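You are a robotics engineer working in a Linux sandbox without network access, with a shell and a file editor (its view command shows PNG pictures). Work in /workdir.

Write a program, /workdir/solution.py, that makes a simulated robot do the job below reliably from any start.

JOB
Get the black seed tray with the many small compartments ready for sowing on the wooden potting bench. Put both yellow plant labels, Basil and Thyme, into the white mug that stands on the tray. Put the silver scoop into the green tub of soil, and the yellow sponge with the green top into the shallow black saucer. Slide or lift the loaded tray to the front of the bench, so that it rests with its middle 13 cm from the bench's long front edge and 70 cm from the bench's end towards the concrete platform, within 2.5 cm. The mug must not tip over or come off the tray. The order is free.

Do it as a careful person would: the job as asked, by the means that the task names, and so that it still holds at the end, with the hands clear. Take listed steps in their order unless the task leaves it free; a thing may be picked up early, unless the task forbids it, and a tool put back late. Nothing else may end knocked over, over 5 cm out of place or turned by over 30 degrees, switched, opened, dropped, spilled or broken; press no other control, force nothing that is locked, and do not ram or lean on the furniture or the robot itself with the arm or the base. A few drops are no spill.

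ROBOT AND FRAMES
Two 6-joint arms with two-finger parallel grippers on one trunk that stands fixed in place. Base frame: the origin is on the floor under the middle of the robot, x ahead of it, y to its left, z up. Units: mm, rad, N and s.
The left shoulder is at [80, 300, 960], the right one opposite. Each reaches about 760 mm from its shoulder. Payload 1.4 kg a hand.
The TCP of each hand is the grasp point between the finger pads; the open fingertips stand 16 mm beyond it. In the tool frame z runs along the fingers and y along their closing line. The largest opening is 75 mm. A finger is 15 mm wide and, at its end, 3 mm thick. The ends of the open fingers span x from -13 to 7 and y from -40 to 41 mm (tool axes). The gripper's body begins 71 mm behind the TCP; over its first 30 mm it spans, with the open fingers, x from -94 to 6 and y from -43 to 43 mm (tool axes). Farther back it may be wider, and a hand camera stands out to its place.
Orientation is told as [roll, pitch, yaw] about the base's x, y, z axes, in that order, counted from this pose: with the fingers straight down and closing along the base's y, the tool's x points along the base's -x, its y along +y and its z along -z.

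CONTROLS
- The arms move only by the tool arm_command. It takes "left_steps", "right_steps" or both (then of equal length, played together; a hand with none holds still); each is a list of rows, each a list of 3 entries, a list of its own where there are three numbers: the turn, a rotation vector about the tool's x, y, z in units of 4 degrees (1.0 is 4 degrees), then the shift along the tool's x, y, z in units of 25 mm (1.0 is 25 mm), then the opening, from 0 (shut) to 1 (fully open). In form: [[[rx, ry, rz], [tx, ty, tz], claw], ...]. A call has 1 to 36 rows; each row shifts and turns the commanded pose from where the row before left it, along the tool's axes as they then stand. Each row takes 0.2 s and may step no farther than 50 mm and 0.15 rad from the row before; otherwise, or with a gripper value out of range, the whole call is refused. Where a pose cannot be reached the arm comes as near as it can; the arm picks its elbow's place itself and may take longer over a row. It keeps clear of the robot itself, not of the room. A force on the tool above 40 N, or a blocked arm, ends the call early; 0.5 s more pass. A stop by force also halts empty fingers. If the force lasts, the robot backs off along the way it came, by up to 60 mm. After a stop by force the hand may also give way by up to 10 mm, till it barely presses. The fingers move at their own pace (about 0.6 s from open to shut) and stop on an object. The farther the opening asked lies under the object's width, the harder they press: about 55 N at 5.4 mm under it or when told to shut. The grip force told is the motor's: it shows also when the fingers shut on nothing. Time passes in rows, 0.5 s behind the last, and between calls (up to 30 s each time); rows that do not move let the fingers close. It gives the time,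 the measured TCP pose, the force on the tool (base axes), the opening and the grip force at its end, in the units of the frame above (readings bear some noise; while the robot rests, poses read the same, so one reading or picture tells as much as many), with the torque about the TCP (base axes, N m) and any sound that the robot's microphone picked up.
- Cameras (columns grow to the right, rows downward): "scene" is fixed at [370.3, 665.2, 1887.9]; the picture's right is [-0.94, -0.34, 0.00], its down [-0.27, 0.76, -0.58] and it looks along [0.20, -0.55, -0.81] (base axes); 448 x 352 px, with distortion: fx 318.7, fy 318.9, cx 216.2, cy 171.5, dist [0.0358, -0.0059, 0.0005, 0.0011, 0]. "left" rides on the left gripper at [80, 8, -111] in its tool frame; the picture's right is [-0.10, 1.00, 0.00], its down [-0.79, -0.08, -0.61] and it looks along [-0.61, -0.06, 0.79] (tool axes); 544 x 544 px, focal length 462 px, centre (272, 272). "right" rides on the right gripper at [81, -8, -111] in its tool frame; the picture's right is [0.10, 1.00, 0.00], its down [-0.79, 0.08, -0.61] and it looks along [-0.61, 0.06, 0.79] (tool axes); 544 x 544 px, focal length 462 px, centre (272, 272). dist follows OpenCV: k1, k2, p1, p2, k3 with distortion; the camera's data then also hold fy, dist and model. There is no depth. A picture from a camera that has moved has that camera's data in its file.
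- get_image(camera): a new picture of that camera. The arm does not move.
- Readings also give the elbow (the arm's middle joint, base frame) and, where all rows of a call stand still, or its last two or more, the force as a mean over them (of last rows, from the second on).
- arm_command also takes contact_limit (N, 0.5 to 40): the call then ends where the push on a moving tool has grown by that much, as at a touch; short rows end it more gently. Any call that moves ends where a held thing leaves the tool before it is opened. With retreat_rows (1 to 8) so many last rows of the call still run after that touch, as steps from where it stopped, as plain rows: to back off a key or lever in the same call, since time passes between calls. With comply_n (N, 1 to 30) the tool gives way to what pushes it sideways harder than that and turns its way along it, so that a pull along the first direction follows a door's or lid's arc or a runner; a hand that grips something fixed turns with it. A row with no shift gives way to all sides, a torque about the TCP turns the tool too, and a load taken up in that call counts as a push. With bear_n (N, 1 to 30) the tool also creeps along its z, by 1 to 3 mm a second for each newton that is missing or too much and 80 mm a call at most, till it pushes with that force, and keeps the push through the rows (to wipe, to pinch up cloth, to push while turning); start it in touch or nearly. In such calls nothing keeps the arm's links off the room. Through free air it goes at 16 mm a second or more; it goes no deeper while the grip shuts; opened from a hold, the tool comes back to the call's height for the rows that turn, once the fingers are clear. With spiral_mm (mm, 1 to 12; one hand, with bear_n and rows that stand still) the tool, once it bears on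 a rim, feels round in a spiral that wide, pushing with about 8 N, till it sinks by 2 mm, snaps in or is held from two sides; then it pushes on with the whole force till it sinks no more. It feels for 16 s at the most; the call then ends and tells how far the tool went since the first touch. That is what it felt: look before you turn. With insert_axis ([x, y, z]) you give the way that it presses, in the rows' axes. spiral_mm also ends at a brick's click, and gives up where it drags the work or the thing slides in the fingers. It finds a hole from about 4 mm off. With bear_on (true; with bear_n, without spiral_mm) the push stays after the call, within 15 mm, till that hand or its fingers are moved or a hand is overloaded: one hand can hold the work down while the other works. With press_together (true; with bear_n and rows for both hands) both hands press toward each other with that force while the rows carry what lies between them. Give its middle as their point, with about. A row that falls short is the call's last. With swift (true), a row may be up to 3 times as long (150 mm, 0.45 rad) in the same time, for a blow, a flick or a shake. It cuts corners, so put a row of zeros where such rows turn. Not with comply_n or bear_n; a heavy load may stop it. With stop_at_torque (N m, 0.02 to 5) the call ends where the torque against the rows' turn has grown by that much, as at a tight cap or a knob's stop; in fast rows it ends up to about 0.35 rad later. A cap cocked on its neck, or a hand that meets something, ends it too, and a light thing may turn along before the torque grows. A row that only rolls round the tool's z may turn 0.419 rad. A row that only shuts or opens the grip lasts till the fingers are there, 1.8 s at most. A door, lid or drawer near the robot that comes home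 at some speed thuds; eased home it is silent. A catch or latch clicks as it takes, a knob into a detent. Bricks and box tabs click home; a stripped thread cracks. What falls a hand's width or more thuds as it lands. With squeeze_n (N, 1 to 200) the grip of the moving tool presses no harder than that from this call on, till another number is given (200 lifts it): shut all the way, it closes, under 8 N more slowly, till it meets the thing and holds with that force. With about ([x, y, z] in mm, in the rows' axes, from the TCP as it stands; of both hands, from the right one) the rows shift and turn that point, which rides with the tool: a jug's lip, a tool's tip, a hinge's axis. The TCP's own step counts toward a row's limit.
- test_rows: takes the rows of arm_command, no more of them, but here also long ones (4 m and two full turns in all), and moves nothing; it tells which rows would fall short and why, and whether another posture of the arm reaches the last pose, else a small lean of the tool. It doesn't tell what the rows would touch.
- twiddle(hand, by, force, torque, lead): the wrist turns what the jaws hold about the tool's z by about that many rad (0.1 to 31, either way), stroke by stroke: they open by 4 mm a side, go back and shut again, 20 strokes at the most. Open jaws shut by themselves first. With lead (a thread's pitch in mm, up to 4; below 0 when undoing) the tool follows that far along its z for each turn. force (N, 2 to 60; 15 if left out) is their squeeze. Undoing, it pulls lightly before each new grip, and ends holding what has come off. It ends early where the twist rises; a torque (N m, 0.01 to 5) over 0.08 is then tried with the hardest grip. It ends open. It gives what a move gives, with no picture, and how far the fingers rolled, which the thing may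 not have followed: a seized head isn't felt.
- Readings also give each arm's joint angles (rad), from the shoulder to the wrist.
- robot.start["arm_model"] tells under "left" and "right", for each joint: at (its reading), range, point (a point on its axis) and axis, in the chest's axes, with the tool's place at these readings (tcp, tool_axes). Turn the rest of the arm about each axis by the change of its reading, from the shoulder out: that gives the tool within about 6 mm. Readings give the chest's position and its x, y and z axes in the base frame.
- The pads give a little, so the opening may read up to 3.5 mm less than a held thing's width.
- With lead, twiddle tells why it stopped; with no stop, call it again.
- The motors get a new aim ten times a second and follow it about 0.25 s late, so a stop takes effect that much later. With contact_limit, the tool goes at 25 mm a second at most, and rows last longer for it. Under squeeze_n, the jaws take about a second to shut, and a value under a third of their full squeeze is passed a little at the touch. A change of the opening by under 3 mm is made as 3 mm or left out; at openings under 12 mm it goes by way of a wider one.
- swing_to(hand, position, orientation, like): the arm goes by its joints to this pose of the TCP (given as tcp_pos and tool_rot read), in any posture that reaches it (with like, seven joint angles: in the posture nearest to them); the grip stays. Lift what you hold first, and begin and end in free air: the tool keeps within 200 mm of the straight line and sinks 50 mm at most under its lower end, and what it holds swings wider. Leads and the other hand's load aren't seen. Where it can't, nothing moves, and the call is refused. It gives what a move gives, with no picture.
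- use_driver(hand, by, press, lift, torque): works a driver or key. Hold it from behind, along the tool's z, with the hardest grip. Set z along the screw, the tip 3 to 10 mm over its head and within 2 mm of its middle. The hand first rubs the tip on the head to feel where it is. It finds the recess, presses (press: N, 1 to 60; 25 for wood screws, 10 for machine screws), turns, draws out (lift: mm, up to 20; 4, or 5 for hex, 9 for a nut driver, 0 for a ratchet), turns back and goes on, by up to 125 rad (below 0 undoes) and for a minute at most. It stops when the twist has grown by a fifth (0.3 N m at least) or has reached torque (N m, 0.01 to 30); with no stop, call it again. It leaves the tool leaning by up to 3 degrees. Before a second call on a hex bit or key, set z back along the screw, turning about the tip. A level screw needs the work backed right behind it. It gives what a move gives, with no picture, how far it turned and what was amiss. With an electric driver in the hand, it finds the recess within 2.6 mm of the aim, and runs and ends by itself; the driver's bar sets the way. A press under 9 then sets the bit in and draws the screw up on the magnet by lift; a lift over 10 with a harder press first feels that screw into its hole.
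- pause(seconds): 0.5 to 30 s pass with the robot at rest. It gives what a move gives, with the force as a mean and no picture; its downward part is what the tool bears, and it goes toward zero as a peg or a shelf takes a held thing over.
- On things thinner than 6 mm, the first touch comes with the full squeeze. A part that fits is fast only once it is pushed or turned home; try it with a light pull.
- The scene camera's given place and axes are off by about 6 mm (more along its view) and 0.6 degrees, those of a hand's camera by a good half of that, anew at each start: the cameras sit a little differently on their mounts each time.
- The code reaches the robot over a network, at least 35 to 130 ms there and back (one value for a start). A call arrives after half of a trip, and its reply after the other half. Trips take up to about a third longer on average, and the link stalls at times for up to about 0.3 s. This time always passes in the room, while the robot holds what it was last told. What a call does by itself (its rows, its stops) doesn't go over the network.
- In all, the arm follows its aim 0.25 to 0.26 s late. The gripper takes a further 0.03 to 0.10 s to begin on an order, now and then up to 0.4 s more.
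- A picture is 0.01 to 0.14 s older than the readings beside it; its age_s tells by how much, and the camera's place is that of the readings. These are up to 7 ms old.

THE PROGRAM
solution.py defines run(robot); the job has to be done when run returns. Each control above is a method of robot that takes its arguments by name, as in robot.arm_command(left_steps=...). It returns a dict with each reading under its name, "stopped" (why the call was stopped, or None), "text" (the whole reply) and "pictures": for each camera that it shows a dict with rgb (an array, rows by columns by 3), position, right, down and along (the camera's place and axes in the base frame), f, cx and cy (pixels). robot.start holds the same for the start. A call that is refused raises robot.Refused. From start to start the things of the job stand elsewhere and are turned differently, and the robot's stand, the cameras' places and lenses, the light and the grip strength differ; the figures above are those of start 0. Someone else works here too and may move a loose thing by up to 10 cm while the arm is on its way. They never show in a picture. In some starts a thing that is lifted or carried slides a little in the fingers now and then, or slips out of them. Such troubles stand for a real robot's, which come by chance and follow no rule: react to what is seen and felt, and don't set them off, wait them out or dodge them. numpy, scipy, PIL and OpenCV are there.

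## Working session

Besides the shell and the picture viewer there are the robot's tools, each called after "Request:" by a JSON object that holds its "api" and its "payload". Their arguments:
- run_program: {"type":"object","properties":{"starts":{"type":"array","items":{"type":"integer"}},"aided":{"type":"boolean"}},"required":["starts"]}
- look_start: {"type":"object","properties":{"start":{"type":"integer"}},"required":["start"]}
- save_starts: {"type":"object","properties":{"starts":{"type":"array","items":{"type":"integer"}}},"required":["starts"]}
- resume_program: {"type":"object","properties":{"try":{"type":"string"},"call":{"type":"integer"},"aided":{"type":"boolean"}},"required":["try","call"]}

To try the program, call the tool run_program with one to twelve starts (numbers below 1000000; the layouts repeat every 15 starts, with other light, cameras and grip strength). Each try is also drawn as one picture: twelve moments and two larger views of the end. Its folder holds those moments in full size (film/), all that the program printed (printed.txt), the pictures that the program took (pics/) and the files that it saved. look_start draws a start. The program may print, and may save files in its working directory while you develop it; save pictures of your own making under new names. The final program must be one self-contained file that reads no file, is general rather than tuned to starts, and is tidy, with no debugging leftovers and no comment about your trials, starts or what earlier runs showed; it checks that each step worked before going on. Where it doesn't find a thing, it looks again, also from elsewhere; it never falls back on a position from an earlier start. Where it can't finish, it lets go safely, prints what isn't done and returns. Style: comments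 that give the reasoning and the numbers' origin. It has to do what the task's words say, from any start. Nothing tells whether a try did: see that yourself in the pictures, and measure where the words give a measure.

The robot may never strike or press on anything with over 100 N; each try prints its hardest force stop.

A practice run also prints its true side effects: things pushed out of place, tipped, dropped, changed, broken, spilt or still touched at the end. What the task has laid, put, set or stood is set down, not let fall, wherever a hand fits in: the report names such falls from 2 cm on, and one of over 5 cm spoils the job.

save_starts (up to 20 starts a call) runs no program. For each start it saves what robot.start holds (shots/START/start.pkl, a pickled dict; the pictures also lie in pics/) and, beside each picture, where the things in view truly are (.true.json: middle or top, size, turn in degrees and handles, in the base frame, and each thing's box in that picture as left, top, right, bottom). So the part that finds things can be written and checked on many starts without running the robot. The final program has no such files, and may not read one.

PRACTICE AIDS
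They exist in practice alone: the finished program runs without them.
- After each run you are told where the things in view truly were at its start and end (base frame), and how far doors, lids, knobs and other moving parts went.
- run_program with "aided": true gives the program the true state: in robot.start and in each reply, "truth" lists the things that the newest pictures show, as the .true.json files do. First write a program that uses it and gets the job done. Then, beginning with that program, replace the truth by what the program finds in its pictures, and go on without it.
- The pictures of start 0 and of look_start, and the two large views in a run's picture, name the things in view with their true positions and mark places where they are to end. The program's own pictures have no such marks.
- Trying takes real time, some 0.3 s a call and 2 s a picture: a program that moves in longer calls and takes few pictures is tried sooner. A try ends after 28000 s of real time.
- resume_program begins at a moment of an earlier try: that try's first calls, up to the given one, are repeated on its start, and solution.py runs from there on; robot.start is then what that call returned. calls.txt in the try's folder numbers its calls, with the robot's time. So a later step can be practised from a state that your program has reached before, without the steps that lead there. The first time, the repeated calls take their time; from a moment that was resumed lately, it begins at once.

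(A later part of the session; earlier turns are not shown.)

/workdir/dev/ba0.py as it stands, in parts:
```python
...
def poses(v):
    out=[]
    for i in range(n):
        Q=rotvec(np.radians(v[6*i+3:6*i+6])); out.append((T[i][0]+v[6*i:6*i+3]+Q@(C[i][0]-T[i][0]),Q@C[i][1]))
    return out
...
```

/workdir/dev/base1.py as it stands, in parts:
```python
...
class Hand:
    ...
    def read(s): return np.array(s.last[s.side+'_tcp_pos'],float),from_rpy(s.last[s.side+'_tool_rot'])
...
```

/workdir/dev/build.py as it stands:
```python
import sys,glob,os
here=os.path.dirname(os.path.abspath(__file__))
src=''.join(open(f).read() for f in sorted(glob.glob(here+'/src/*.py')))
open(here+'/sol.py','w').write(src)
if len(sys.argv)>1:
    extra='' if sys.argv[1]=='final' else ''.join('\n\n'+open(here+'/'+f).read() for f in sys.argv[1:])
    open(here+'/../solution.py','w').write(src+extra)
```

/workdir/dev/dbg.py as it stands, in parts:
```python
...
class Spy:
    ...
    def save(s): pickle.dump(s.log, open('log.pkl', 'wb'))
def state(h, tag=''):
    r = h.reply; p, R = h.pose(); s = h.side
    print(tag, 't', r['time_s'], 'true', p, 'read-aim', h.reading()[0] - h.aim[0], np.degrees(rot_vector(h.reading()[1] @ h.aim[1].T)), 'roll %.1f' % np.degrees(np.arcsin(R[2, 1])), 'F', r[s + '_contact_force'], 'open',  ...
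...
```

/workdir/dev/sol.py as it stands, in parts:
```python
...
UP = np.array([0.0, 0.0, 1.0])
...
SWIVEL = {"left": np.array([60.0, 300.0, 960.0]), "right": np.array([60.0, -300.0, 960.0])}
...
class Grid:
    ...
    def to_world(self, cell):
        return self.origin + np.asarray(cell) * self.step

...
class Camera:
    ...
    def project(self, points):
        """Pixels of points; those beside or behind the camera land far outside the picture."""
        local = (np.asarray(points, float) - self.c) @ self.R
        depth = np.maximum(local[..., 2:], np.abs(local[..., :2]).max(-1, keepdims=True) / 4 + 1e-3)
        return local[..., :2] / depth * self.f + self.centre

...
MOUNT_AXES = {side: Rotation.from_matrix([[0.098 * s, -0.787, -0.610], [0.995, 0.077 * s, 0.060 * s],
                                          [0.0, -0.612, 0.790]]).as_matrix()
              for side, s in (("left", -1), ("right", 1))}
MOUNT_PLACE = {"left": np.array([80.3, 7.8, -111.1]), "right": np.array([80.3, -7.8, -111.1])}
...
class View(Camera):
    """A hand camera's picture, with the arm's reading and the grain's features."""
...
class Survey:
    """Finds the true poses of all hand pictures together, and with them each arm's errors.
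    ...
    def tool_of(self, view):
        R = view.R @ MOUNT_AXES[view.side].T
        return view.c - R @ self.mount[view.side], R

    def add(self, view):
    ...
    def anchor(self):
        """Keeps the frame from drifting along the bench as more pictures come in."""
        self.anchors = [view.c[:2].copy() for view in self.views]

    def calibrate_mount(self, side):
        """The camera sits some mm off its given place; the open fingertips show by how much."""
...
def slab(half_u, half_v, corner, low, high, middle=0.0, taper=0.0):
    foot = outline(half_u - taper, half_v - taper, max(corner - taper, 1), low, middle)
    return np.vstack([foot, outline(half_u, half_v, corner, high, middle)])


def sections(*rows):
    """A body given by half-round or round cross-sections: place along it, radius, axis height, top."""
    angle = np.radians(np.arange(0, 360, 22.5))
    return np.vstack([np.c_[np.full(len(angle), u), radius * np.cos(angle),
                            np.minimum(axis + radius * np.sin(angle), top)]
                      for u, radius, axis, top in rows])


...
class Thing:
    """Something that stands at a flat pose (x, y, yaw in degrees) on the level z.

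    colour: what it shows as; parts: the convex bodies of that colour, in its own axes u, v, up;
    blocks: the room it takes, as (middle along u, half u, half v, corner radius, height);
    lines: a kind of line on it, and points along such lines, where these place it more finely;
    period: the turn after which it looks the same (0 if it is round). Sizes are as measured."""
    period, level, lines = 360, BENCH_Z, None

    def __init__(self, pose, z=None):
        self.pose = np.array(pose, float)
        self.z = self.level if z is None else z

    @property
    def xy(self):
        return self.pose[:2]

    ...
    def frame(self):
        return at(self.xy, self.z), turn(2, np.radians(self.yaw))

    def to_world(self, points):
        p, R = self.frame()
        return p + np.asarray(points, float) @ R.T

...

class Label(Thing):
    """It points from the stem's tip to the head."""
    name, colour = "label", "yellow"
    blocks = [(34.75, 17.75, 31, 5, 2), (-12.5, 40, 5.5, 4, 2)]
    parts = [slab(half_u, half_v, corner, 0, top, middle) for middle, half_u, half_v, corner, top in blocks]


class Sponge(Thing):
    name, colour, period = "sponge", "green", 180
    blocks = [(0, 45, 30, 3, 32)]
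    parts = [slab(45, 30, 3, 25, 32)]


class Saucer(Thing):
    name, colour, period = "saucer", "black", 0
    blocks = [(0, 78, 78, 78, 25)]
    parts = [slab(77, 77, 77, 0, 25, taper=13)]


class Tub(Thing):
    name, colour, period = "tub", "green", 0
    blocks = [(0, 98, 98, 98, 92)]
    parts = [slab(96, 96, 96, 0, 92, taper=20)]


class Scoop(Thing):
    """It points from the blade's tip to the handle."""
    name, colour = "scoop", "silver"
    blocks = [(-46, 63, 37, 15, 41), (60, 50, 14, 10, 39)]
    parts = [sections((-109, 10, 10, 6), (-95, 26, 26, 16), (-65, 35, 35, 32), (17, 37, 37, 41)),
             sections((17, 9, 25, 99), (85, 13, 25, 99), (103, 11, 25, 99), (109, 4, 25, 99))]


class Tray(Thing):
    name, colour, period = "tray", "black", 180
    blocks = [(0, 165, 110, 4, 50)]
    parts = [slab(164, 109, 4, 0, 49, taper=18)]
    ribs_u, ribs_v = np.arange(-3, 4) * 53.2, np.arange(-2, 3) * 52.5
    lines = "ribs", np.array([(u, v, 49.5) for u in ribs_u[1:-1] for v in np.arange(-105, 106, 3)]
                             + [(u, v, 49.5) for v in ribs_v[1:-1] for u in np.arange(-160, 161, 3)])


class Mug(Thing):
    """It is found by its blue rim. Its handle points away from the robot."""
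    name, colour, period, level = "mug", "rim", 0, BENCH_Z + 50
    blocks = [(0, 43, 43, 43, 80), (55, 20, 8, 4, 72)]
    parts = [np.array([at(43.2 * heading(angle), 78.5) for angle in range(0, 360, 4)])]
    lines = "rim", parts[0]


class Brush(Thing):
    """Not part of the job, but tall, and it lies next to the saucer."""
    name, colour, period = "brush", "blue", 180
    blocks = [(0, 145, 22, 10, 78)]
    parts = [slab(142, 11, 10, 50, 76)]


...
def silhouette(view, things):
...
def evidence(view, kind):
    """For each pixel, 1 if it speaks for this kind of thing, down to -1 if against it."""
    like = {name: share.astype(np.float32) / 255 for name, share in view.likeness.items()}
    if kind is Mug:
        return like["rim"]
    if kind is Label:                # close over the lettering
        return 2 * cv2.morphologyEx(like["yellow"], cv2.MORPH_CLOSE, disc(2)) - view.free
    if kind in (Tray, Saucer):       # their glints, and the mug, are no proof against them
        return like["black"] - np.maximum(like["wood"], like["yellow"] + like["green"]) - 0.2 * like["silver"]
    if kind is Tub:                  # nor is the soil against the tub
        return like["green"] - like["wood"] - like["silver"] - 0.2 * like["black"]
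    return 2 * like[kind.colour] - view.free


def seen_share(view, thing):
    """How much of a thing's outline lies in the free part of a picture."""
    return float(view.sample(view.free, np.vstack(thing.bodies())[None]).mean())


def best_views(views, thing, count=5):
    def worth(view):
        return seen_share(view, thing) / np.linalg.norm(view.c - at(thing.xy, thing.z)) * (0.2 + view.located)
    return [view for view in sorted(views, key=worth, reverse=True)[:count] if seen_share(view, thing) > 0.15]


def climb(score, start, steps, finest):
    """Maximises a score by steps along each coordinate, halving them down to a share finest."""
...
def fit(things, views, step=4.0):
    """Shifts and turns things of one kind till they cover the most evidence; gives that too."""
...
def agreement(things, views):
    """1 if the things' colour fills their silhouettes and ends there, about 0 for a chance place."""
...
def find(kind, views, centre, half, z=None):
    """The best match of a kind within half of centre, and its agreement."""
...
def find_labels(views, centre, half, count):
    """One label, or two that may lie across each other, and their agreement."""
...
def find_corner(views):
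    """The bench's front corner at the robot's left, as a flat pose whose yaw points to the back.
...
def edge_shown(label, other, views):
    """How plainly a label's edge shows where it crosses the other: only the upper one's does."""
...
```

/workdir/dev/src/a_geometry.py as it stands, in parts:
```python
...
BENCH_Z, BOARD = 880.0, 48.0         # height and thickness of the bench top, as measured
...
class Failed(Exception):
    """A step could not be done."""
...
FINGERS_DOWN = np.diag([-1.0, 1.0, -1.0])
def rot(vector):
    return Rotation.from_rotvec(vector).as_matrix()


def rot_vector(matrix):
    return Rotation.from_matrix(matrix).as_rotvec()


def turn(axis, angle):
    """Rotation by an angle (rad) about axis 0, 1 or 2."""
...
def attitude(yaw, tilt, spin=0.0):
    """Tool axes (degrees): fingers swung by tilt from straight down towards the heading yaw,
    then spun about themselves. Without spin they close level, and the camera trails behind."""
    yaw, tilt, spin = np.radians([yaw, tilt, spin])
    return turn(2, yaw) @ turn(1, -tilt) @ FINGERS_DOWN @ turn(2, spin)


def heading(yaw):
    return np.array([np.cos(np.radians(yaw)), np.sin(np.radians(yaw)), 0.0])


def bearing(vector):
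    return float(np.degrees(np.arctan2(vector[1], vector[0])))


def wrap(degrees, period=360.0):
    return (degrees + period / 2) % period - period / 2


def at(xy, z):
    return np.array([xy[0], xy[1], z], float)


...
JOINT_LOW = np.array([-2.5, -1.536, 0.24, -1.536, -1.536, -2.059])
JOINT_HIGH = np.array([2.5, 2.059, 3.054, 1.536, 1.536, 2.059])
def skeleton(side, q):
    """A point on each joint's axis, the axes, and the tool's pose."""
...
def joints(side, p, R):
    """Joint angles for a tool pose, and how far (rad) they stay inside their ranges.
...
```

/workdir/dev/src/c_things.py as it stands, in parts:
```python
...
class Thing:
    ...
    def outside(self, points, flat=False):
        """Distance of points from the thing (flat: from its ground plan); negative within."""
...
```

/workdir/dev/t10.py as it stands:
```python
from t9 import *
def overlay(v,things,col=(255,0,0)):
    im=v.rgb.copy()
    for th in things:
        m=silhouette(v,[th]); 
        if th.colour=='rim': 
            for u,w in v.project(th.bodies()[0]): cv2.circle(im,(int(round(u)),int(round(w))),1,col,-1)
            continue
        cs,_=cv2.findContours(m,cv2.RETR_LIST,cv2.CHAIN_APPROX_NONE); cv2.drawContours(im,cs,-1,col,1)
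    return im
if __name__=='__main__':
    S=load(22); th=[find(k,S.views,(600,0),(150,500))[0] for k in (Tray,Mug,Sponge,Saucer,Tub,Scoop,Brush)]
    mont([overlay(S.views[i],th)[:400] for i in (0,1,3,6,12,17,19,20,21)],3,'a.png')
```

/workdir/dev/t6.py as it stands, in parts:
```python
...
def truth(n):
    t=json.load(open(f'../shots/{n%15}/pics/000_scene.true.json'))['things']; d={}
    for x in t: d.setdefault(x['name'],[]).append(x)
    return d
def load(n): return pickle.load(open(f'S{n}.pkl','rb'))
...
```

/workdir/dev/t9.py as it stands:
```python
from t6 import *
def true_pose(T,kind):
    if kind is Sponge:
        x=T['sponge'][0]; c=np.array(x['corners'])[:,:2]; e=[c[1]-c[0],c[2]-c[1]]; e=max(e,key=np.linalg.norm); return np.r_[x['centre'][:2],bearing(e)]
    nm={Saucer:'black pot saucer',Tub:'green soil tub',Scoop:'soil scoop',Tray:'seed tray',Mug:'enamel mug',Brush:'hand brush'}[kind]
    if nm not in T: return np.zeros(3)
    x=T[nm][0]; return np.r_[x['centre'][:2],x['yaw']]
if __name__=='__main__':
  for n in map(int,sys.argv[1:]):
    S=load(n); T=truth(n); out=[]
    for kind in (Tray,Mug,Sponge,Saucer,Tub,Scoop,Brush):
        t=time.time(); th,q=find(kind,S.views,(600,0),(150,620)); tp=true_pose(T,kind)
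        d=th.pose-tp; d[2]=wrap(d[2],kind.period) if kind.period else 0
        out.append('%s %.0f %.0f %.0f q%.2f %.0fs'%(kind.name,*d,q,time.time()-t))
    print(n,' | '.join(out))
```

```bash
cd /workdir/dev && cat > src/d_hand.py <<'E'


# ---------------------------------------------------------------- moving an arm
# A pose is a pair (place, axes).

def compose(a, b):
    return a[0] + a[1] @ b[0], a[1] @ b[1]


def inverse(a):
    return -a[1].T @ a[0], a[1].T


def shifted(pose, shift):
    return pose[0] + shift, pose[1]


def backed_off(pose, length):
    return shifted(pose, -length * pose[1][:, 2])


def between(a, b, share):
    return a[0] + (b[0] - a[0]) * share, a[1] @ rot(rot_vector(a[1].T @ b[1]) * share)


def distance(a, b):
    """Shift (mm) and turn (rad) between two poses."""
    return np.linalg.norm(a[0] - b[0]), np.linalg.norm(rot_vector(a[1].T @ b[1]))


def straight(a, b, step):
    shift, angle = distance(a, b)
    count = int(max(1, np.ceil(shift / step), np.ceil(angle * 280 / step)))
    return [between(a, b, k / count) for k in range(1, count + 1)]


# Balls (x, y, z, radius; tool axes) that enclose the hand, measured from pictures of it.
# A finger's y counts from its pad.
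FINGERTIP = np.array([(-6, 2, 13, 2.5), (4, 2, 13, 2.5)])
FINGER = np.array([(2, 4, -5, 5), (0, 8, -25, 7), (-3, 16, -50, 10), (-21, 4, -3, 4), (-37, 5, -20, 5),
                   (-52, 6, -37, 6), (-15, 14, -22, 6), (-25, 28, -50, 8)])
BODY = np.array([(x, y, -70, 17) for x in (-86, -48, -8) for y in (-35, 0, 35)]
                + [(-42, 0, z, 32) for z in (-110, -140, -170)] + [(-112, 0, -170, 42)]
                + [(85, 0, -117, 17), (50, 0, -120, 12), (15, 0, -120, 12)])


def hand_balls(opening, tips=True):
    finger = (np.vstack([FINGER, FINGERTIP]) if tips else FINGER) + [0, opening / 2, 0, 0]
    return np.vstack([BODY, finger, finger * [1, -1, 1, 1]])


def room(pose, balls, obstacles, bench=True):
    """The narrowest gap between balls that ride on a pose and the bench or the obstacles."""
    points = pose[0] + balls[:, :3] @ pose[1].T
    gaps = [thing.outside(points) for thing in obstacles] + [points[:, 2] - BENCH_Z] * bench
    return float((np.array(gaps) - balls[:, 3]).min()) if gaps else np.inf


class Hand:
    """One arm. It takes true poses; aim is the pose commanded, in the terms of the arm's readings."""

    def __init__(self, robot, side):
        self.robot, self.side, self.survey = robot, side, Survey()
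        self.reply = robot.start
        self.aim = self.reading()
        self.claw = 1.0
        self.bias = np.zeros(3)          # what the last picture showed beyond the survey's model
        self.load = np.zeros((0, 4))     # balls round what it holds

    def reading(self):
        R = Rotation.from_euler("xyz", self.reply[f"{self.side}_tool_rot"]).as_matrix()
        return np.array(self.reply[f"{self.side}_tcp_pos"], float), R @ FINGERS_DOWN

    def to_true(self, pose):
        return shifted(self.survey.to_true(self.side, *pose), self.bias)

    def to_reading(self, pose):
        return self.survey.to_reading(self.side, *shifted(pose, -self.bias))

    def pose(self):
        return self.to_true(self.reading())

    @property
    def opening(self):
        return self.reply[f"{self.side}_opening"]

    def slack(self, pose):
        """How far (rad) the joints stay from their limits; the quick test sorts out most poses."""
        rough = joints(self.side, *pose)[1]
        return rough if rough < -0.2 else joints(self.side, *self.to_reading(pose))[1]

    def follow(self, path, rest=0, **options):
        """Runs through poses as the arm reads them; gives the reason if it was stopped."""
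        rows, (p, R) = [], self.aim
        for next_p, next_R in path:
            rows.append([(np.degrees(rot_vector(R.T @ next_R)) / 4).tolist(),
                         (R.T @ (next_p - p) / 25).tolist(), self.claw])
            p, R = next_p, next_R
        rows += [[[0, 0, 0], [0, 0, 0], self.claw]] * rest
        for first in range(0, len(rows), 36):
            self.reply = self.robot.arm_command(**{f"{self.side}_steps": rows[first:first + 36]},
                                                **options)
            short = any("out of reach" in key for key in self.reply)
            if self.reply["stopped"] or short:
                self.aim = self.reading()
                return self.reply["stopped"] or "out of reach"
        self.aim = p, R
        return None

    def move(self, pose, step=15, rest=1, **options):
        return self.follow(straight(self.aim, self.to_reading(pose), step), rest, **options)

    def advance(self, pose, step=6, **options):
        """Moves on from where the tool is, keeping the lead that its aim has over it."""
        want, have = self.to_reading(pose), self.reading()
        aim = self.aim[0] + want[0] - have[0], want[1] @ have[1].T @ self.aim[1]
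        return self.follow(straight(self.aim, aim, step), rest=2, **options)

    def settle(self, pose, within=2.0, tries=3):
        """Friction leaves the tool some mm off its aim: aim past the target by what is missing."""
        for _ in range(tries):
            shift, angle = distance(pose, self.pose())
            if shift < within and angle < within / 100:
                break
            self.advance(between(self.pose(), pose, 0.85))

    def joint_path(self, stations, step):
        path, last = [], self.aim
        for a, b in zip(stations, stations[1:]):
            count = int(np.abs((b - a) * [1, 1, 1, 0.7, 0.7, 0.6]).max() * 600 / step) + 1
            for k in range(1, count + 1):
                pose = skeleton(self.side, a + (b - a) * k / count)[2]
                path += straight(last, pose, step)
                last = pose
        return path

    def travel(self, goal, obstacles, step=32):
        """Goes by the joints, over a high pose if the direct way comes too close to something."""
        start, (end, slack) = joints(self.side, *self.aim)[0], joints(self.side, *self.to_reading(goal))
        if slack < 0:
            raise Failed("a pose is out of reach")
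        start = np.clip(start, JOINT_LOW + 0.01, JOINT_HIGH - 0.01)
        balls = np.vstack([hand_balls(self.opening), self.load])
        enough = min(20, room(self.to_true(self.aim), balls, obstacles) - 3, room(goal, balls, obstacles) - 3)

        def raised(q, pitch):    # the shoulder drawn back lifts the hand and brings it nearer
            return np.clip(q + [0, -pitch, 0, 0.4 * pitch, 0, 0], JOINT_LOW + 0.1, JOINT_HIGH - 0.1)

        routes = [[]]
        for pitch in (0.1, 0.2, 0.35, 0.5):
            routes += [[raised((start + end) / 2, pitch)], [raised(start, pitch), raised(end, pitch)]]
        for route in routes:
            path = self.joint_path([start, *route, end], step)
            if all(room(self.to_true(pose), balls, obstacles) >= enough for pose in path):
                if stopped := self.follow(path, rest=2):
                    raise Failed(f"the {self.side} arm was stopped: {stopped}")
                return
        raise Failed(f"the {self.side} arm has no free way")

    def grip(self, opening, rest=5, **options):
        self.claw = float(np.clip(opening / 75, 0, 1))
        return self.follow([], rest, **options)

    def look(self):
        picture = self.robot.get_image(camera=self.side)["pictures"][self.side]
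        view = View(picture, self.side, self.reading(), self.opening)
        self.survey.add(view)
        self.bias = self.survey.tool_of(view)[0] - self.survey.to_true(self.side, *view.reading)[0]
        return view
E
cat >> src/c_things.py <<'E'


class Backdrop(Thing):
    """The pots, bottle, jug and fan along the back of the bench, seen from the bench's corner."""
    blocks = [(480, 150, 1500, 1, 300)]


class Unseen(Thing):
    """Before anything has been found: all of the bench, up to the top of labels in the mug."""
    blocks = [(400, 400, 1500, 1, 155)]
E
cat > plan0.py <<'E'
from t10 import *
import itertools
class FH(Hand):
    def __init__(s,side,S): s.side=side; s.survey=S; s.bias=np.zeros(3); s.load=np.zeros((0,4))
def scene(n):
    import os
    if os.path.exists(f'T{n}.pkl'): return pickle.load(open(f'T{n}.pkl','rb'))
    S=load(n); th={k:find(k,S.views,(600,0),(150,540))[0] for k in (Tray,Mug,Sponge,Saucer,Tub,Scoop,Brush)}
    L=find_labels(S.views,(560,-180),(130,200),2)[0]; vs=best_views(S.views,L[0],3)
    if edge_shown(L[0],L[1],vs)<edge_shown(L[1],L[0],vs): L=L[::-1]
    th['labels']=L; th['corner']=find_corner(S.views)[0]
    if n==21: th[Scoop]=find(Scoop,S.views,(500,300),(100,100))[0]
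    S.views=[]; S.pairs=[]
    pickle.dump((S,th),open(f'T{n}.pkl','wb')); return S,th
if __name__=='__main__':
  for n in range(15,30):
    S,th=scene(n); h=FH('right',S); sp=th[Sponge]; obs=[th[k] for k in (Tray,Mug,Saucer,Brush)]
    ok=[]
    for flip,tilt,roll,mis,u in itertools.product((0,180),range(0,61,5),(0,-10,10,-20,20),(0,-10,10),(0,-15,-25)):
        R=turn(2,np.radians(sp.yaw+flip+mis))@turn(0,np.radians(roll))@attitude(0,tilt); p=at(sp.xy+u*heading(sp.yaw+flip)[:2],902)
        sl=h.slack((p,R))
        if sl>0.08 and room((p,R),hand_balls(75),obs)>3: ok.append((abs(roll)+abs(mis)*1.5,tilt,roll,mis,u,sl))
    ok.sort(); c=ok[0][0] if ok else None
    d=sp.xy-[80,-300]; ds=th[Saucer].xy-[80,-300]
    tm=min([t for t in range(0,70,5) if h.slack((at(th[Saucer].xy-15*ds/np.linalg.norm(ds),908),attitude(bearing(ds),t)))>0.08],default=None)
    print(n,'r %.0f delta %.0f'%(np.linalg.norm(d),wrap(sp.yaw-bearing(d),180)),'cost',c,sorted({o[1:4] for o in ok if o[0]==c}),'saucer r %.0f'%np.linalg.norm(ds),tm)
E
python3 build.py; python3 plan0.py
```

```text
15 r 552 delta 47 cost 0.0 [(35, 0, 0), (40, 0, 0), (45, 0, 0), (50, 0, 0)] saucer r 580 35
16 r 621 delta 10 cost 0.0 [(40, 0, 0), (45, 0, 0), (50, 0, 0)] saucer r 645 50
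17 r 608 delta 22 cost 0.0 [(40, 0, 0), (45, 0, 0), (50, 0, 0)] saucer r 552 30
18 r 545 delta 88 cost None [] saucer r 546 25
19 r 594 delta -75 cost None [] saucer r 552 30
20 r 533 delta 67 cost 15.0 [(35, 0, -10), (40, 0, -10)] saucer r 547 25
21 r 614 delta 8 cost 0.0 [(40, 0, 0), (45, 0, 0), (50, 0, 0)] saucer r 567 30
22 r 603 delta 45 cost 0.0 [(50, 0, 0)] saucer r 570 30
23 r 583 delta -9 cost 0.0 [(35, 0, 0), (40, 0, 0), (45, 0, 0), (50, 0, 0)] saucer r 556 30
24 r 648 delta -28 cost 0.0 [(50, 0, 0)] saucer r 594 35
25 r 573 delta -16 cost 0.0 [(30, 0, 0), (35, 0, 0), (40, 0, 0), (45, 0, 0), (50, 0, 0)] saucer r 531 25
26 r 633 delta -5 cost 0.0 [(45, 0, 0), (50, 0, 0)] saucer r 549 30
27 r 601 delta -13 cost 0.0 [(35, 0, 0), (40, 0, 0), (45, 0, 0), (50, 0, 0)] saucer r 546 25
28 r 590 delta 20 cost 0.0 [(35, 0, 0), (40, 0, 0), (45, 0, 0), (50, 0, 0)] saucer r 541 25
29 r 586 delta -35 cost 0.0 [(35, 0, 0), (40, 0, 0), (45, 0, 0), (50, 0, 0)] saucer r 589 35
```

```bash
cd /workdir/dev && cat > t11.py <<'E'
from t10 import *
for n in (15,18,22,24,27,28):
    S=load(n); tub=find(Tub,S.views,(660,400),(100,150))[0]; vs=best_views(S.views,tub,6)
    ims=[v.likeness['black']/255.-v.likeness['green']/255. for v in vs]
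    def poly(v,r,z):
        m=np.zeros((544,544),np.uint8); cv2.fillConvexPoly(m,cv2.convexHull(np.round(v.project(tub.to_world([at(r*heading(a),z) for a in range(0,360,6)]))*16).astype(np.int32)),1,shift=4); return m
    rims=[poly(v,90,92) for v in vs]
    x,_=climb(lambda x:sum(im[(poly(v,*x)&m)>0].sum() for v,im,m in zip(vs,ims,rims)),[78,30],[4,4],0.1)
    ims=[evidence(v,Tub) for v in vs]
    def sc2(x):
        t=Tub([*x[:2],0]); t.parts=[slab(x[2],x[2],x[2],0,x[3],taper=x[4])]
        return sum(im[silhouette(v,[t])>0].sum() for v,im in zip(vs,ims))
    y,_=climb(sc2,[*tub.xy,96,92,20],[2]*5,0.1)
    s=find(Scoop,S.views,(520,400),(100,200))[0]; vs=best_views(S.views,s,6); ims=[evidence(v,Scoop) for v in vs]
    def sc3(x):
        t=Scoop(x[:3]); t.parts=[sections((-109, 10, 10, 6), (-95, 26, 26, 16), (-65, 35, 35, 32), (x[3], 37, 37, 41)),sections((x[3], x[4], x[6], 99), (85, x[5], x[7], 99), (x[8]-6, x[5]-2, x[7], 99), (x[8], 4, x[7], 99))]
        return sum(im[silhouette(v,[t])>0].sum() for v,im in zip(vs,ims))
    z,_=climb(sc3,[*s.pose,17,9,13,25,25,109],[2]*9,0.1)
    print(n,'soil',x,'tub',y[2:],'scoop',z[3:])
E
python3 t11.py
```

```text
15 soil [74.5 13.5] tub [98.  91.  24.8] scoop [ 17.8   5.5   9.2  17.8  28.2 109. ]
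18 soil [76.5 10. ] tub [97.  90.5 27.2] scoop [ 13.5   4.5   8.5  15.5  27.2 106.5]
22 soil [73.5 15.5] tub [97. 92. 23.] scoop [ 16.8   5.2   9.5  20.5  30.2 109. ]
24 soil [71.5 15. ] tub [97.5 90.2 27. ] scoop [ 10.    4.    8.   18.5  31.5 100.2]
27 soil [70. 16.] tub [97.  91.  26.5] scoop [  9.2   4.5   8.2  15.8  32.2 101. ]
28 soil [74.5 12.5] tub [98. 90. 32.] scoop [ 20.5   4.    7.   21.5  30.5 110.2]
```

```bash
cd /workdir/dev && python3 - <<'E'
s=open('src/c_things.py').read()
s=s.replace('''class Label(Thing):''','''class Vessel(Thing):
    """Round and open at the top. hollow: the wall's radius at its floor and at its rim, and the
    heights of both."""
    period = 0

    def outside(self, points, flat=False):
        if flat:
            return super().outside(points, flat)
        foot, mouth, floor, rim = self.hollow
        radius, height = np.linalg.norm(points[..., :2] - self.xy, axis=-1), points[..., 2] - self.z
        wall = np.array([mouth - foot, rim - floor])
        share = np.clip(((radius - foot) * wall[0] + (height - floor) * wall[1]) / (wall @ wall), 0, 1)
        from_wall = np.hypot(radius - foot - share * wall[0], height - floor - share * wall[1]) - 2
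        return np.where(radius < foot, np.minimum(from_wall, height - floor), from_wall)


class Label(Thing):''')
s=s.replace('''    parts = [slab(half_u, half_v, corner, 0, top, middle) for middle, half_u, half_v, corner, top in blocks]
''','''    parts = [slab(half_u, half_v, corner, 0, top, middle) for middle, half_u, half_v, corner, top in blocks]
    balls = np.array([(u, v, 1, 2) for u in (19, 35, 51) for v in (-29, 0, 29)]
                     + [(u, 0, 1, 2) for u in (-51, -30, -5)])
''')
s=s.replace('''    parts = [slab(45, 30, 3, 25, 32)]
''','''    parts = [slab(45, 30, 3, 25, 32)]
    balls = np.array([(u, v, z, 5) for u in (-41, 0, 41) for v in (-26, 26) for z in (5, 27)])
''')
s=s.replace('''class Saucer(Thing):
    name, colour, period = "saucer", "black", 0''','''class Saucer(Vessel):
    name, colour, hollow = "saucer", "black", (64, 75, 4, 23)''')
s=s.replace('''class Tub(Thing):
    name, colour, period = "tub", "green", 0''','''class Tub(Vessel):
    name, colour, hollow = "tub", "green", (75, 94, 14, 90)''')
s=s.replace("parts = [slab(96, 96, 96, 0, 92, taper=20)]","parts = [slab(97, 97, 97, 0, 91, taper=25)]")
s=s.replace('''             sections((17, 9, 25, 99), (85, 13, 25, 99), (103, 11, 25, 99), (109, 4, 25, 99))]
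''','''             sections((17, 7, 19, 99), (85, 11, 28, 99), (103, 9, 30, 99), (109, 4, 30, 99))]
    balls = np.array([(-105, 0, 5, 5), (-92, 22, 13, 5), (-92, -22, 13, 5), (-60, 0, 20, 20), (0, 0, 20, 20)]
                     + [(u, v, 32, 8) for u in (-60, 10) for v in (-30, 30)]
                     + [(u, 0, 15.5 + 0.147 * u, 10) for u in range(30, 106, 10)])
''')
s=s.replace('''class Mug(Thing):
    """It is found by its blue rim. Its handle points away from the robot."""
    name, colour, period, level = "mug", "rim", 0, BENCH_Z + 50
    blocks = [(0, 43, 43, 43, 80), (55, 20, 8, 4, 72)]''','''class Mug(Vessel):
    """It is found by its blue rim."""
    name, colour, hollow, level = "mug", "rim", (41, 42, 3, 78), BENCH_Z + 50
    blocks = [(0, 45, 45, 45, 80)]''')
s=s.replace('''class Backdrop(Thing):''','''class FullMug(Thing):
    """The room to leave round the mug for its handle and the labels in it."""
    level = Mug.level
    blocks = [(0, 60, 60, 60, 112), (0, 76, 76, 76, 75)]


class Backdrop(Thing):''')
open('src/c_things.py','w').write(s)
s=open('src/e_find.py').read()
old=s[s.index("    if kind in (Tray, Saucer):"):s.index("def seen_share")]
new='''    if kind in (Tray, Saucer):       # their glints, and what is in or over them, say little
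        return like["black"] - like["wood"] - 0.2 * (like["silver"] + like["green"] + like["yellow"])
    if kind is Tub:
        return like["green"] - like["wood"] - 0.2 * (like["silver"] + like["black"])
    return 2 * like[kind.colour] - view.free


'''
s=s.replace(old,new)
open('src/e_find.py','w').write(s)
s=open('src/c_things.py').read()
for nm,q in (('"label", "yellow"\n',0.55),):
    pass
s=s.replace('''    name, colour = "label", "yellow"''','''    name, colour, enough = "label", "yellow", 0.55''')
s=s.replace('''name, colour, period = "sponge", "green", 180''','''name, colour, enough, period = "sponge", "green", 0.7, 180''')
s=s.replace('''name, colour, hollow = "saucer", "black", (''','''name, colour, enough, hollow = "saucer", "black", 0.5, (''')
s=s.replace('''name, colour, hollow = "tub", "green", (''','''name, colour, enough, hollow = "tub", "green", 0.4, (''')
s=s.replace('''name, colour = "scoop", "silver"''','''name, colour, enough = "scoop", "silver", 0.3''')
s=s.replace('''name, colour, period = "tray", "black", 180''','''name, colour, enough, period = "tray", "black", 0.35, 180''')
s=s.replace('''name, colour, hollow, level = "mug", "rim", (''','''name, colour, enough, hollow, level = "mug", "rim", 0.15, (''')
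s=s.replace('''name, colour, period = "brush", "blue", 180''','''name, colour, enough, period = "brush", "blue", 0.4, 180''')
s=s.replace('''    period: the turn after''','''    enough: the agreement() with the pictures from which it counts as seen;
    balls: (u, v, up, radius) round it, for when it is carried;
    period: the turn after''')
open('src/c_things.py','w').write(s)
E
cat > src/f_job.py <<'E'


# ---------------------------------------------------------------- the job

# Poses of the left hand (x, y, z, yaw, tilt, spin) whose pictures overlap and together cover the
# bench as far as the arm reaches; the right hand takes their mirror images. The spun ones look
# down more steeply, and the middle ones see the same grain as the other hand.
SWEEP = [(380, 510, 1075, 32, 22, 0), (430, 350, 1075, 8, 22, 0), (420, 180, 1075, -16, 22, 0),
         (400, 30, 1075, -25, 26, 0), (420, -80, 1070, -42, 44, 20), (430, -50, 1080, -43, 40, 100),
         (490, 130, 1090, -22, 35, 100), (510, 330, 1090, 4, 35, 100), (470, 500, 1090, 26, 35, 90),
         (500, 400, 1090, 13, 35, -100), (500, 210, 1090, -12, 35, -100)]
PARKED = (330, 400, 1060, 20, 18, 0)
SLACK = 0.06             # rad that a planned pose keeps from the joints' limits, for corrections


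def own_pose(hand, x, y, z, yaw, tilt, spin):
    sign = 1 if hand.side == "left" else -1
    return hand.to_true((np.array([x, sign * y, z], float), attitude(sign * yaw, tilt, sign * spin)))


def carried(balls, grip):
    """A thing's balls in the tool's axes; grip is the tool's pose in the thing's axes."""
    p, R = inverse(grip)
    return np.c_[p + balls[:, :3] @ R.T, balls[:, 3]]


def cheapest(options, fits):
    """The cheapest of (cost, option) pairs that fits, or None."""
    return next((option for _, option in sorted(options, key=lambda item: item[0]) if fits(option)), None)


class Job:
    def __init__(self, robot):
        self.left, self.right = Hand(robot, "left"), Hand(robot, "right")
        self.things, self.labels, self.corner = {}, [], None
        self.in_mug = 0

    # ------------------------------------------------------------ looking

    def obstacles(self, *but):
        found = [FullMug(thing.pose) if kind is Mug else thing
                 for kind, thing in self.things.items() if kind not in but]
        return found + [Backdrop(self.corner)]

    def park(self, hand):
        hand.travel(own_pose(hand, *PARKED), self.obstacles() if self.things else [])

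    def survey_bench(self):
        survey = Survey()
        self.things = {}
        for hand in (self.right, self.left):
            hand.survey, hand.bias = survey, np.zeros(3)
        for hand in (self.right, self.left):
            for place in SWEEP:
                hand.travel(own_pose(hand, *place), [])
                hand.look()
            survey.calibrate_mount(hand.side)
            self.park(hand)
        survey.anchor()
        views = list(survey.views)
        self.corner, sharpness = find_corner(views)
        survey.front = self.corner[0] + 25
        self.corner_seen = sharpness > 0.015
        centre = Thing(self.corner).to_world([190, -620, 0])
        for kind in (Tray, Mug, Sponge, Saucer, Tub, Scoop, Brush):
            thing, quality = find(kind, views, centre, (160, 580))
            note(kind.name, thing and thing.pose, quality)
            if quality > kind.enough:
                self.things[kind] = thing
        self.labels = self.sort_labels(views, centre, (190, 580))

    def sort_labels(self, views, centre, half):
        """The labels that lie on the bench, the upper one first."""
        for count in range(2 - self.in_mug, 0, -1):
            labels, quality = find_labels(views, centre, half, count)
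            note("labels", [label.pose for label in labels], quality)
            if quality > Label.enough:
                some = best_views(views, labels[0], 3)
                if count == 2 and edge_shown(*labels, some) < edge_shown(*labels[::-1], some):
                    labels.reverse()
                return labels
        return []

    def viewpoint(self, hand, point, away, turned=0.0, allowed=lambda pose: True):
        """A pose whose camera has a point in the free part of its picture, from as steep above as may be."""
        sight = MOUNT_AXES[hand.side] @ [0, -0.29, 0.957]            # the ray to row 130
        azimuth, options = bearing(point - SWIVEL[hand.side]), []
        for yaw, tilt, spin in itertools.product((-40, -20, 0, 20, 40), range(0, 71, 7), range(-100, 101, 25)):
            R = attitude(azimuth + yaw, tilt, spin)
            p = point - R @ (away * sight + MOUNT_PLACE[hand.side])
            options.append((np.degrees(np.arccos(-(R @ sight)[2])) + 0.15 * abs(spin - turned), (p, R)))
        balls, obstacles = np.vstack([hand_balls(75), hand.load]), self.obstacles()
        return cheapest(options, lambda pose: allowed(pose) and pose[0][0] > 280
                        and hand.slack(pose) > 0.1 and room(pose, balls, obstacles) > 30)

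    def look_round(self, hand, point):
        """Pictures of the surroundings of a point, from three sides."""
        views = []
        for shift, turned in (((-50, 0, 0), 0), ((20, 60, 0), -100), ((20, -60, 0), 100)):
            pose = self.viewpoint(hand, point + shift, 380, turned)
            if pose is not None:
                hand.travel(pose, self.obstacles())
                views.append(hand.look())
        return views

    def confirm(self, hand, kind):
        """Looks at a thing from where the hand is, and round about if it isn't there. Tells
        whether the hand is still in place for it."""
        old, view = self.things[kind], hand.look()
        new = fit([old], [view])[0][0]
        quality = agreement([new], [view])
        note("confirm", kind.name, new.pose - old.pose, quality, view.located)
        if quality > kind.enough and np.linalg.norm(new.xy - old.xy) < 12:
            self.things[kind] = new
            return True
        new, quality = find(kind, [view] + self.look_round(hand, at(old.xy, old.z)), old.xy, 130)
        if quality < kind.enough:
            raise Failed(f"the {kind.name} is not where it was")
        self.things[kind] = new
        return False

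    # ------------------------------------------------------------ labels

    def label_grips(self):
        """The tool's pose in a label's axes, the opening, and the end (u) that is to go down.

        A flat label can only be pinched by its edges. What lies on the camera's side of the fingers
        hangs down once the hand is raised to the level; so the head's grip puts the stem down."""
        for yaw, u, opening, end, cost in ((0, 39, 75, -52.5, 0), (180, -36, 28, 52.5, 40)):
            for tilt in range(-20, 31, 5):
                R = attitude(yaw, tilt)
                corners = np.array([[-8, 0, 15.5], [6, 0, 15.5]]) @ R.T
                touch = corners[corners[:, 2].argmin()] if abs(tilt) > 5 else corners.mean(0)
                yield cost + abs(tilt + 5), ((at((u, 0), -corners[:, 2].min()) - at(touch, 0), R), opening, end)

    def label_places(self, grip, end):
        """Poses of the tool above and in the mug. The label leans away from the robot, and falls
        that way; so the first goes in further back and the second in front of it."""
        mug, options = self.things[Mug], []
        azimuth = bearing(at(mug.xy, 0) - SWIVEL["right"])
        for yaw, steep, gap in itertools.product((0, -15, 15, -30, 30), range(60, 91, 5), (5, 10, 15)):
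            R = turn(2, np.radians(azimuth + yaw)) @ turn(1, -np.radians(steep)) @ turn(2, np.pi * (end > 0))
            run = 70 * np.cos(np.radians(steep))
            foot = (-13 if self.in_mug else 4) - 0.5 * run if end < 0 else (-6 if self.in_mug else 4) - 0.25 * run
            foot = at(mug.xy, mug.z + Mug.hollow[2] + gap) + foot * heading(azimuth + yaw)
            inside = compose((foot - end * R[:, 0], R), grip)
            options.append((abs(steep - 75) + abs(yaw) / 3 + 2 * gap, (shifted(inside, (88 - gap) * UP), inside)))
        balls, load, obstacles = hand_balls(75), carried(Label.balls, grip), self.obstacles(Mug) + [mug]
        return cheapest(options, lambda poses: all(self.right.slack(pose) > SLACK for pose in poses)
                        and room(poses[1], balls, obstacles) > 6 and room(shifted(poses[1], 5 * UP), load, [mug]) > 3)

    def plan_label(self):
        hand, (label, *others) = self.right, self.labels

        def fits(option):
            grip, opening, end = option
            pose = compose(label.frame(), grip)
            return (min(hand.slack(pose), hand.slack(backed_off(pose, 60))) > SLACK
                    and room(pose, hand_balls(opening, tips=False), self.obstacles()) > 4
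                    and self.label_places(grip, end) is not None)

        def crowded(grip, opening, end):     # the fingers' way over the bench should be free
            way = np.array([(x, y, 15) for x in (-8, 6) for y in np.linspace(-1, 1, 15) * (opening / 2 + 3)])
            p, R = compose(label.frame(), grip)
            way = p + way @ R.T
            way = way[label.outside(way, flat=True) > 0]
            return any((other.outside(way, flat=True) < 1).any() for other in others)

        return cheapest([(cost + 100 * crowded(*option), option) for cost, option in self.label_grips()], fits)

    def put_label(self):
        hand, eye = self.right, self.left
        for _ in range(4):
            plan = self.plan_label()
            if plan is None:
                raise Failed("no grip takes the label into the mug")
            grip, opening, end = plan
            note("label plan", grip[0], opening, end)
            hand.travel(backed_off(compose(self.labels[0].frame(), grip), 60), self.obstacles())
            view = hand.look()
            labels = fit(self.labels, [view], 2.0)[0]
            quality = agreement(labels, [view])
            note("label refit", labels[0].pose - self.labels[0].pose, quality, view.located)
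            if quality > Label.enough and np.linalg.norm(labels[0].xy - self.labels[0].xy) < 10:
                self.labels[0] = labels[0]
                break
            centre = at(self.labels[0].xy, BENCH_Z)
            self.labels = self.sort_labels([view] + self.look_round(hand, centre), centre, 150)
            if not self.labels:
                raise Failed("the label is not where it was")
        pose = compose(self.labels[0].frame(), grip)
        hand.grip(opening, rest=1)
        hand.move(shifted(pose, 12 * UP))
        hand.settle(shifted(pose, 12 * UP))
        state(hand, "over")
        hand.advance(shifted(pose, -12 * UP), step=4)
        state(hand, "down")
        hand.grip(0, rest=8, squeeze_n=25)
        state(hand, "shut")
        hand.load = carried(Label.balls, grip)
        hand.move(shifted(pose, 45 * UP), step=6)
        state(hand, "lifted")
        hand.look()
        self.labels.pop(0)
        above, inside = self.label_places(grip, end)
        mug = self.things[Mug]
        post = self.viewpoint(eye, at(mug.xy, 1030), 370, 100, lambda pose: pose[0][1] > mug.xy[1] + 140)
        eye.travel(post, self.obstacles())
        self.confirm(eye, Mug)
        above, inside = self.label_places(grip, end)
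        hand.travel(above, self.obstacles(Mug) + [self.things[Mug]], step=22)
        hand.settle(above)
        state(hand, "above")
        hand.look()
        eye.look()
        check(self, "above", compose(hand.pose(), inverse(grip)))
        hand.advance(shifted(inside, 25 * UP), step=8)
        hand.settle(shifted(inside, 25 * UP))
        hand.advance(inside)
        state(hand, "inside")
        eye.look()
        check(self, "inside", compose(hand.pose(), inverse(grip)))
        hand.grip(75 if end < 0 else 35)
        hand.load = np.zeros((0, 4))
        hand.advance(shifted(backed_off(inside, 55), 25 * UP), step=10)
        self.in_mug += 1
        hand.grip(75, rest=0)
        eye.look()
        check(self, "released", None)
E
cat >> dbg.py <<'E'
def note(*a): print(*[round(x,2) if isinstance(x,float) else x for x in a])
def check(job, tag, label):
    spy = job.left.robot
    if not spy.truth: return
    m = np.array(spy.truth['enamel mug'][0]['centre'], float) - [16, 0, 0]
    print(' ', tag, 'mug', m, 'truth', [(np.array(x['centre']) - m, x.get('tilt'), x.get('foot_top_z')) for x in spy.truth['plant label']], 'believed', None if label is None else label[0] - at(job.things[Mug].xy, 970))
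def start(robot):
    job = Job(robot)
    for h in (job.right, job.left):
        h.move(shifted(h.pose(), 105 * UP), step=25); job.park(h)
    job.survey_bench()
    return job
def run(robot):
    spy = Spy(robot)
    try: main(spy)
    finally: spy.save()
E
cat > exp.py <<'E'
def main(robot):
    job = start(robot)
    job.put_label(); job.put_label()
    job.park(job.left); job.park(job.right)
E
python3 build.py dbg.py exp.py; rm -f T*.pkl; cat > plan1.py <<'E'
from plan0 import *
import sol
sol.note=lambda *a:None
def job_of(n):
    S,th=scene(n); j=Job.__new__(Job); j.left=FH('left',S); j.right=FH('right',S); j.things={k:v for k,v in th.items() if not isinstance(k,str)}; j.labels=th['labels']; j.corner=th['corner']; j.in_mug=0; return j
def tilt_of(R): return np.degrees(np.arccos(-R[2,2]))
if __name__=='__main__':
  for n in map(int,sys.argv[1:]):
    j=job_of(n); out=[]
    for k in range(2):
        t=time.time(); p=j.plan_label()
        if p is None: out.append('NONE yaw %.0f'%j.labels[0].yaw)
        else:
            a,b=j.label_places(p[0],p[2]); out.append('yaw %.0f %s tilt %.0f -> %.0f z %.0f %.1fs'%(j.labels[0].yaw,'head' if p[2]<0 else 'stem',np.degrees(np.arcsin(p[0][1][0,2]))*(1 if p[2]<0 else -1),tilt_of(b[1]),b[0][2],time.time()-t))
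        j.labels=j.labels[1:]; j.in_mug+=1
    mug=j.things[Mug]; post=j.viewpoint(j.left, at(mug.xy, 1030), 370, 100, lambda pose: pose[0][1] > mug.xy[1] + 140)
    print(n,' | '.join(out),post and post[0])
E
python3 plan1.py 15 16 17 18 19 20 21 22 > o1.txt & python3 plan1.py 23 24 25 26 27 28 29 > o2.txt; wait; cat o1.txt o2.txt
```

```text
15 yaw 91 head tilt 20 -> 85 z 1028 0.0s | yaw 97 head tilt 0 -> 75 z 1029 0.0s [ 496.2  196.7 1177.6]
16 yaw 72 head tilt 25 -> 90 z 1032 0.2s | NONE yaw 90 [ 516.1  216.3 1177.6]
17 NONE yaw 90 | NONE yaw 90 [ 536.3  202.5 1177.6]
18 yaw 90 head tilt 20 -> 85 z 1028 0.0s | yaw 83 head tilt 5 -> 80 z 1028 0.0s [ 472.5  224.3 1177.6]
19 yaw 15 head tilt 15 -> 85 z 1031 0.0s | yaw 92 head tilt 30 -> 100 z 1027 0.1s [ 492.2  205.2 1177.6]
20 yaw 89 head tilt 20 -> 85 z 1028 0.0s | yaw 97 head tilt 10 -> 85 z 1034 0.0s [ 482.2  215.3 1177.6]
21 yaw 90 head tilt 15 -> 85 z 1031 0.0s | yaw 86 head tilt 0 -> 75 z 1029 0.0s [ 446.8   75.8 1172.7]
22 NONE yaw 94 | yaw 15 head tilt 15 -> 85 z 1031 0.0s [ 440.7   93.4 1172.7]
23 NONE yaw 90 | NONE yaw 91 [ 585.2  200.1 1154.3]
24 NONE yaw 94 | yaw 73 head tilt 25 -> 100 z 1030 0.1s [ 522.3  208.7 1177.6]
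25 yaw 88 head tilt 20 -> 85 z 1028 0.0s | yaw 90 head tilt 15 -> 85 z 1031 0.0s [ 513.1  240.9 1177.6]
26 yaw 93 head tilt 30 -> 90 z 1033 0.3s | NONE yaw 96 [ 485.9  212.8 1177.6]
27 yaw 91 head tilt 25 -> 90 z 1032 0.2s | yaw 235 stem tilt 25 -> 90 z 1029 0.2s [ 529.9  203.3 1177.6]
28 yaw 90 head tilt 25 -> 90 z 1027 0.1s | yaw 339 head tilt 15 -> 85 z 1031 0.0s [ 460.1  246.8 1177.6]
29 yaw 90 head tilt 15 -> 85 z 1031 0.0s | yaw 241 head tilt -5 -> 70 z 1031 0.0s [ 424.8  133.  1172.7]
```

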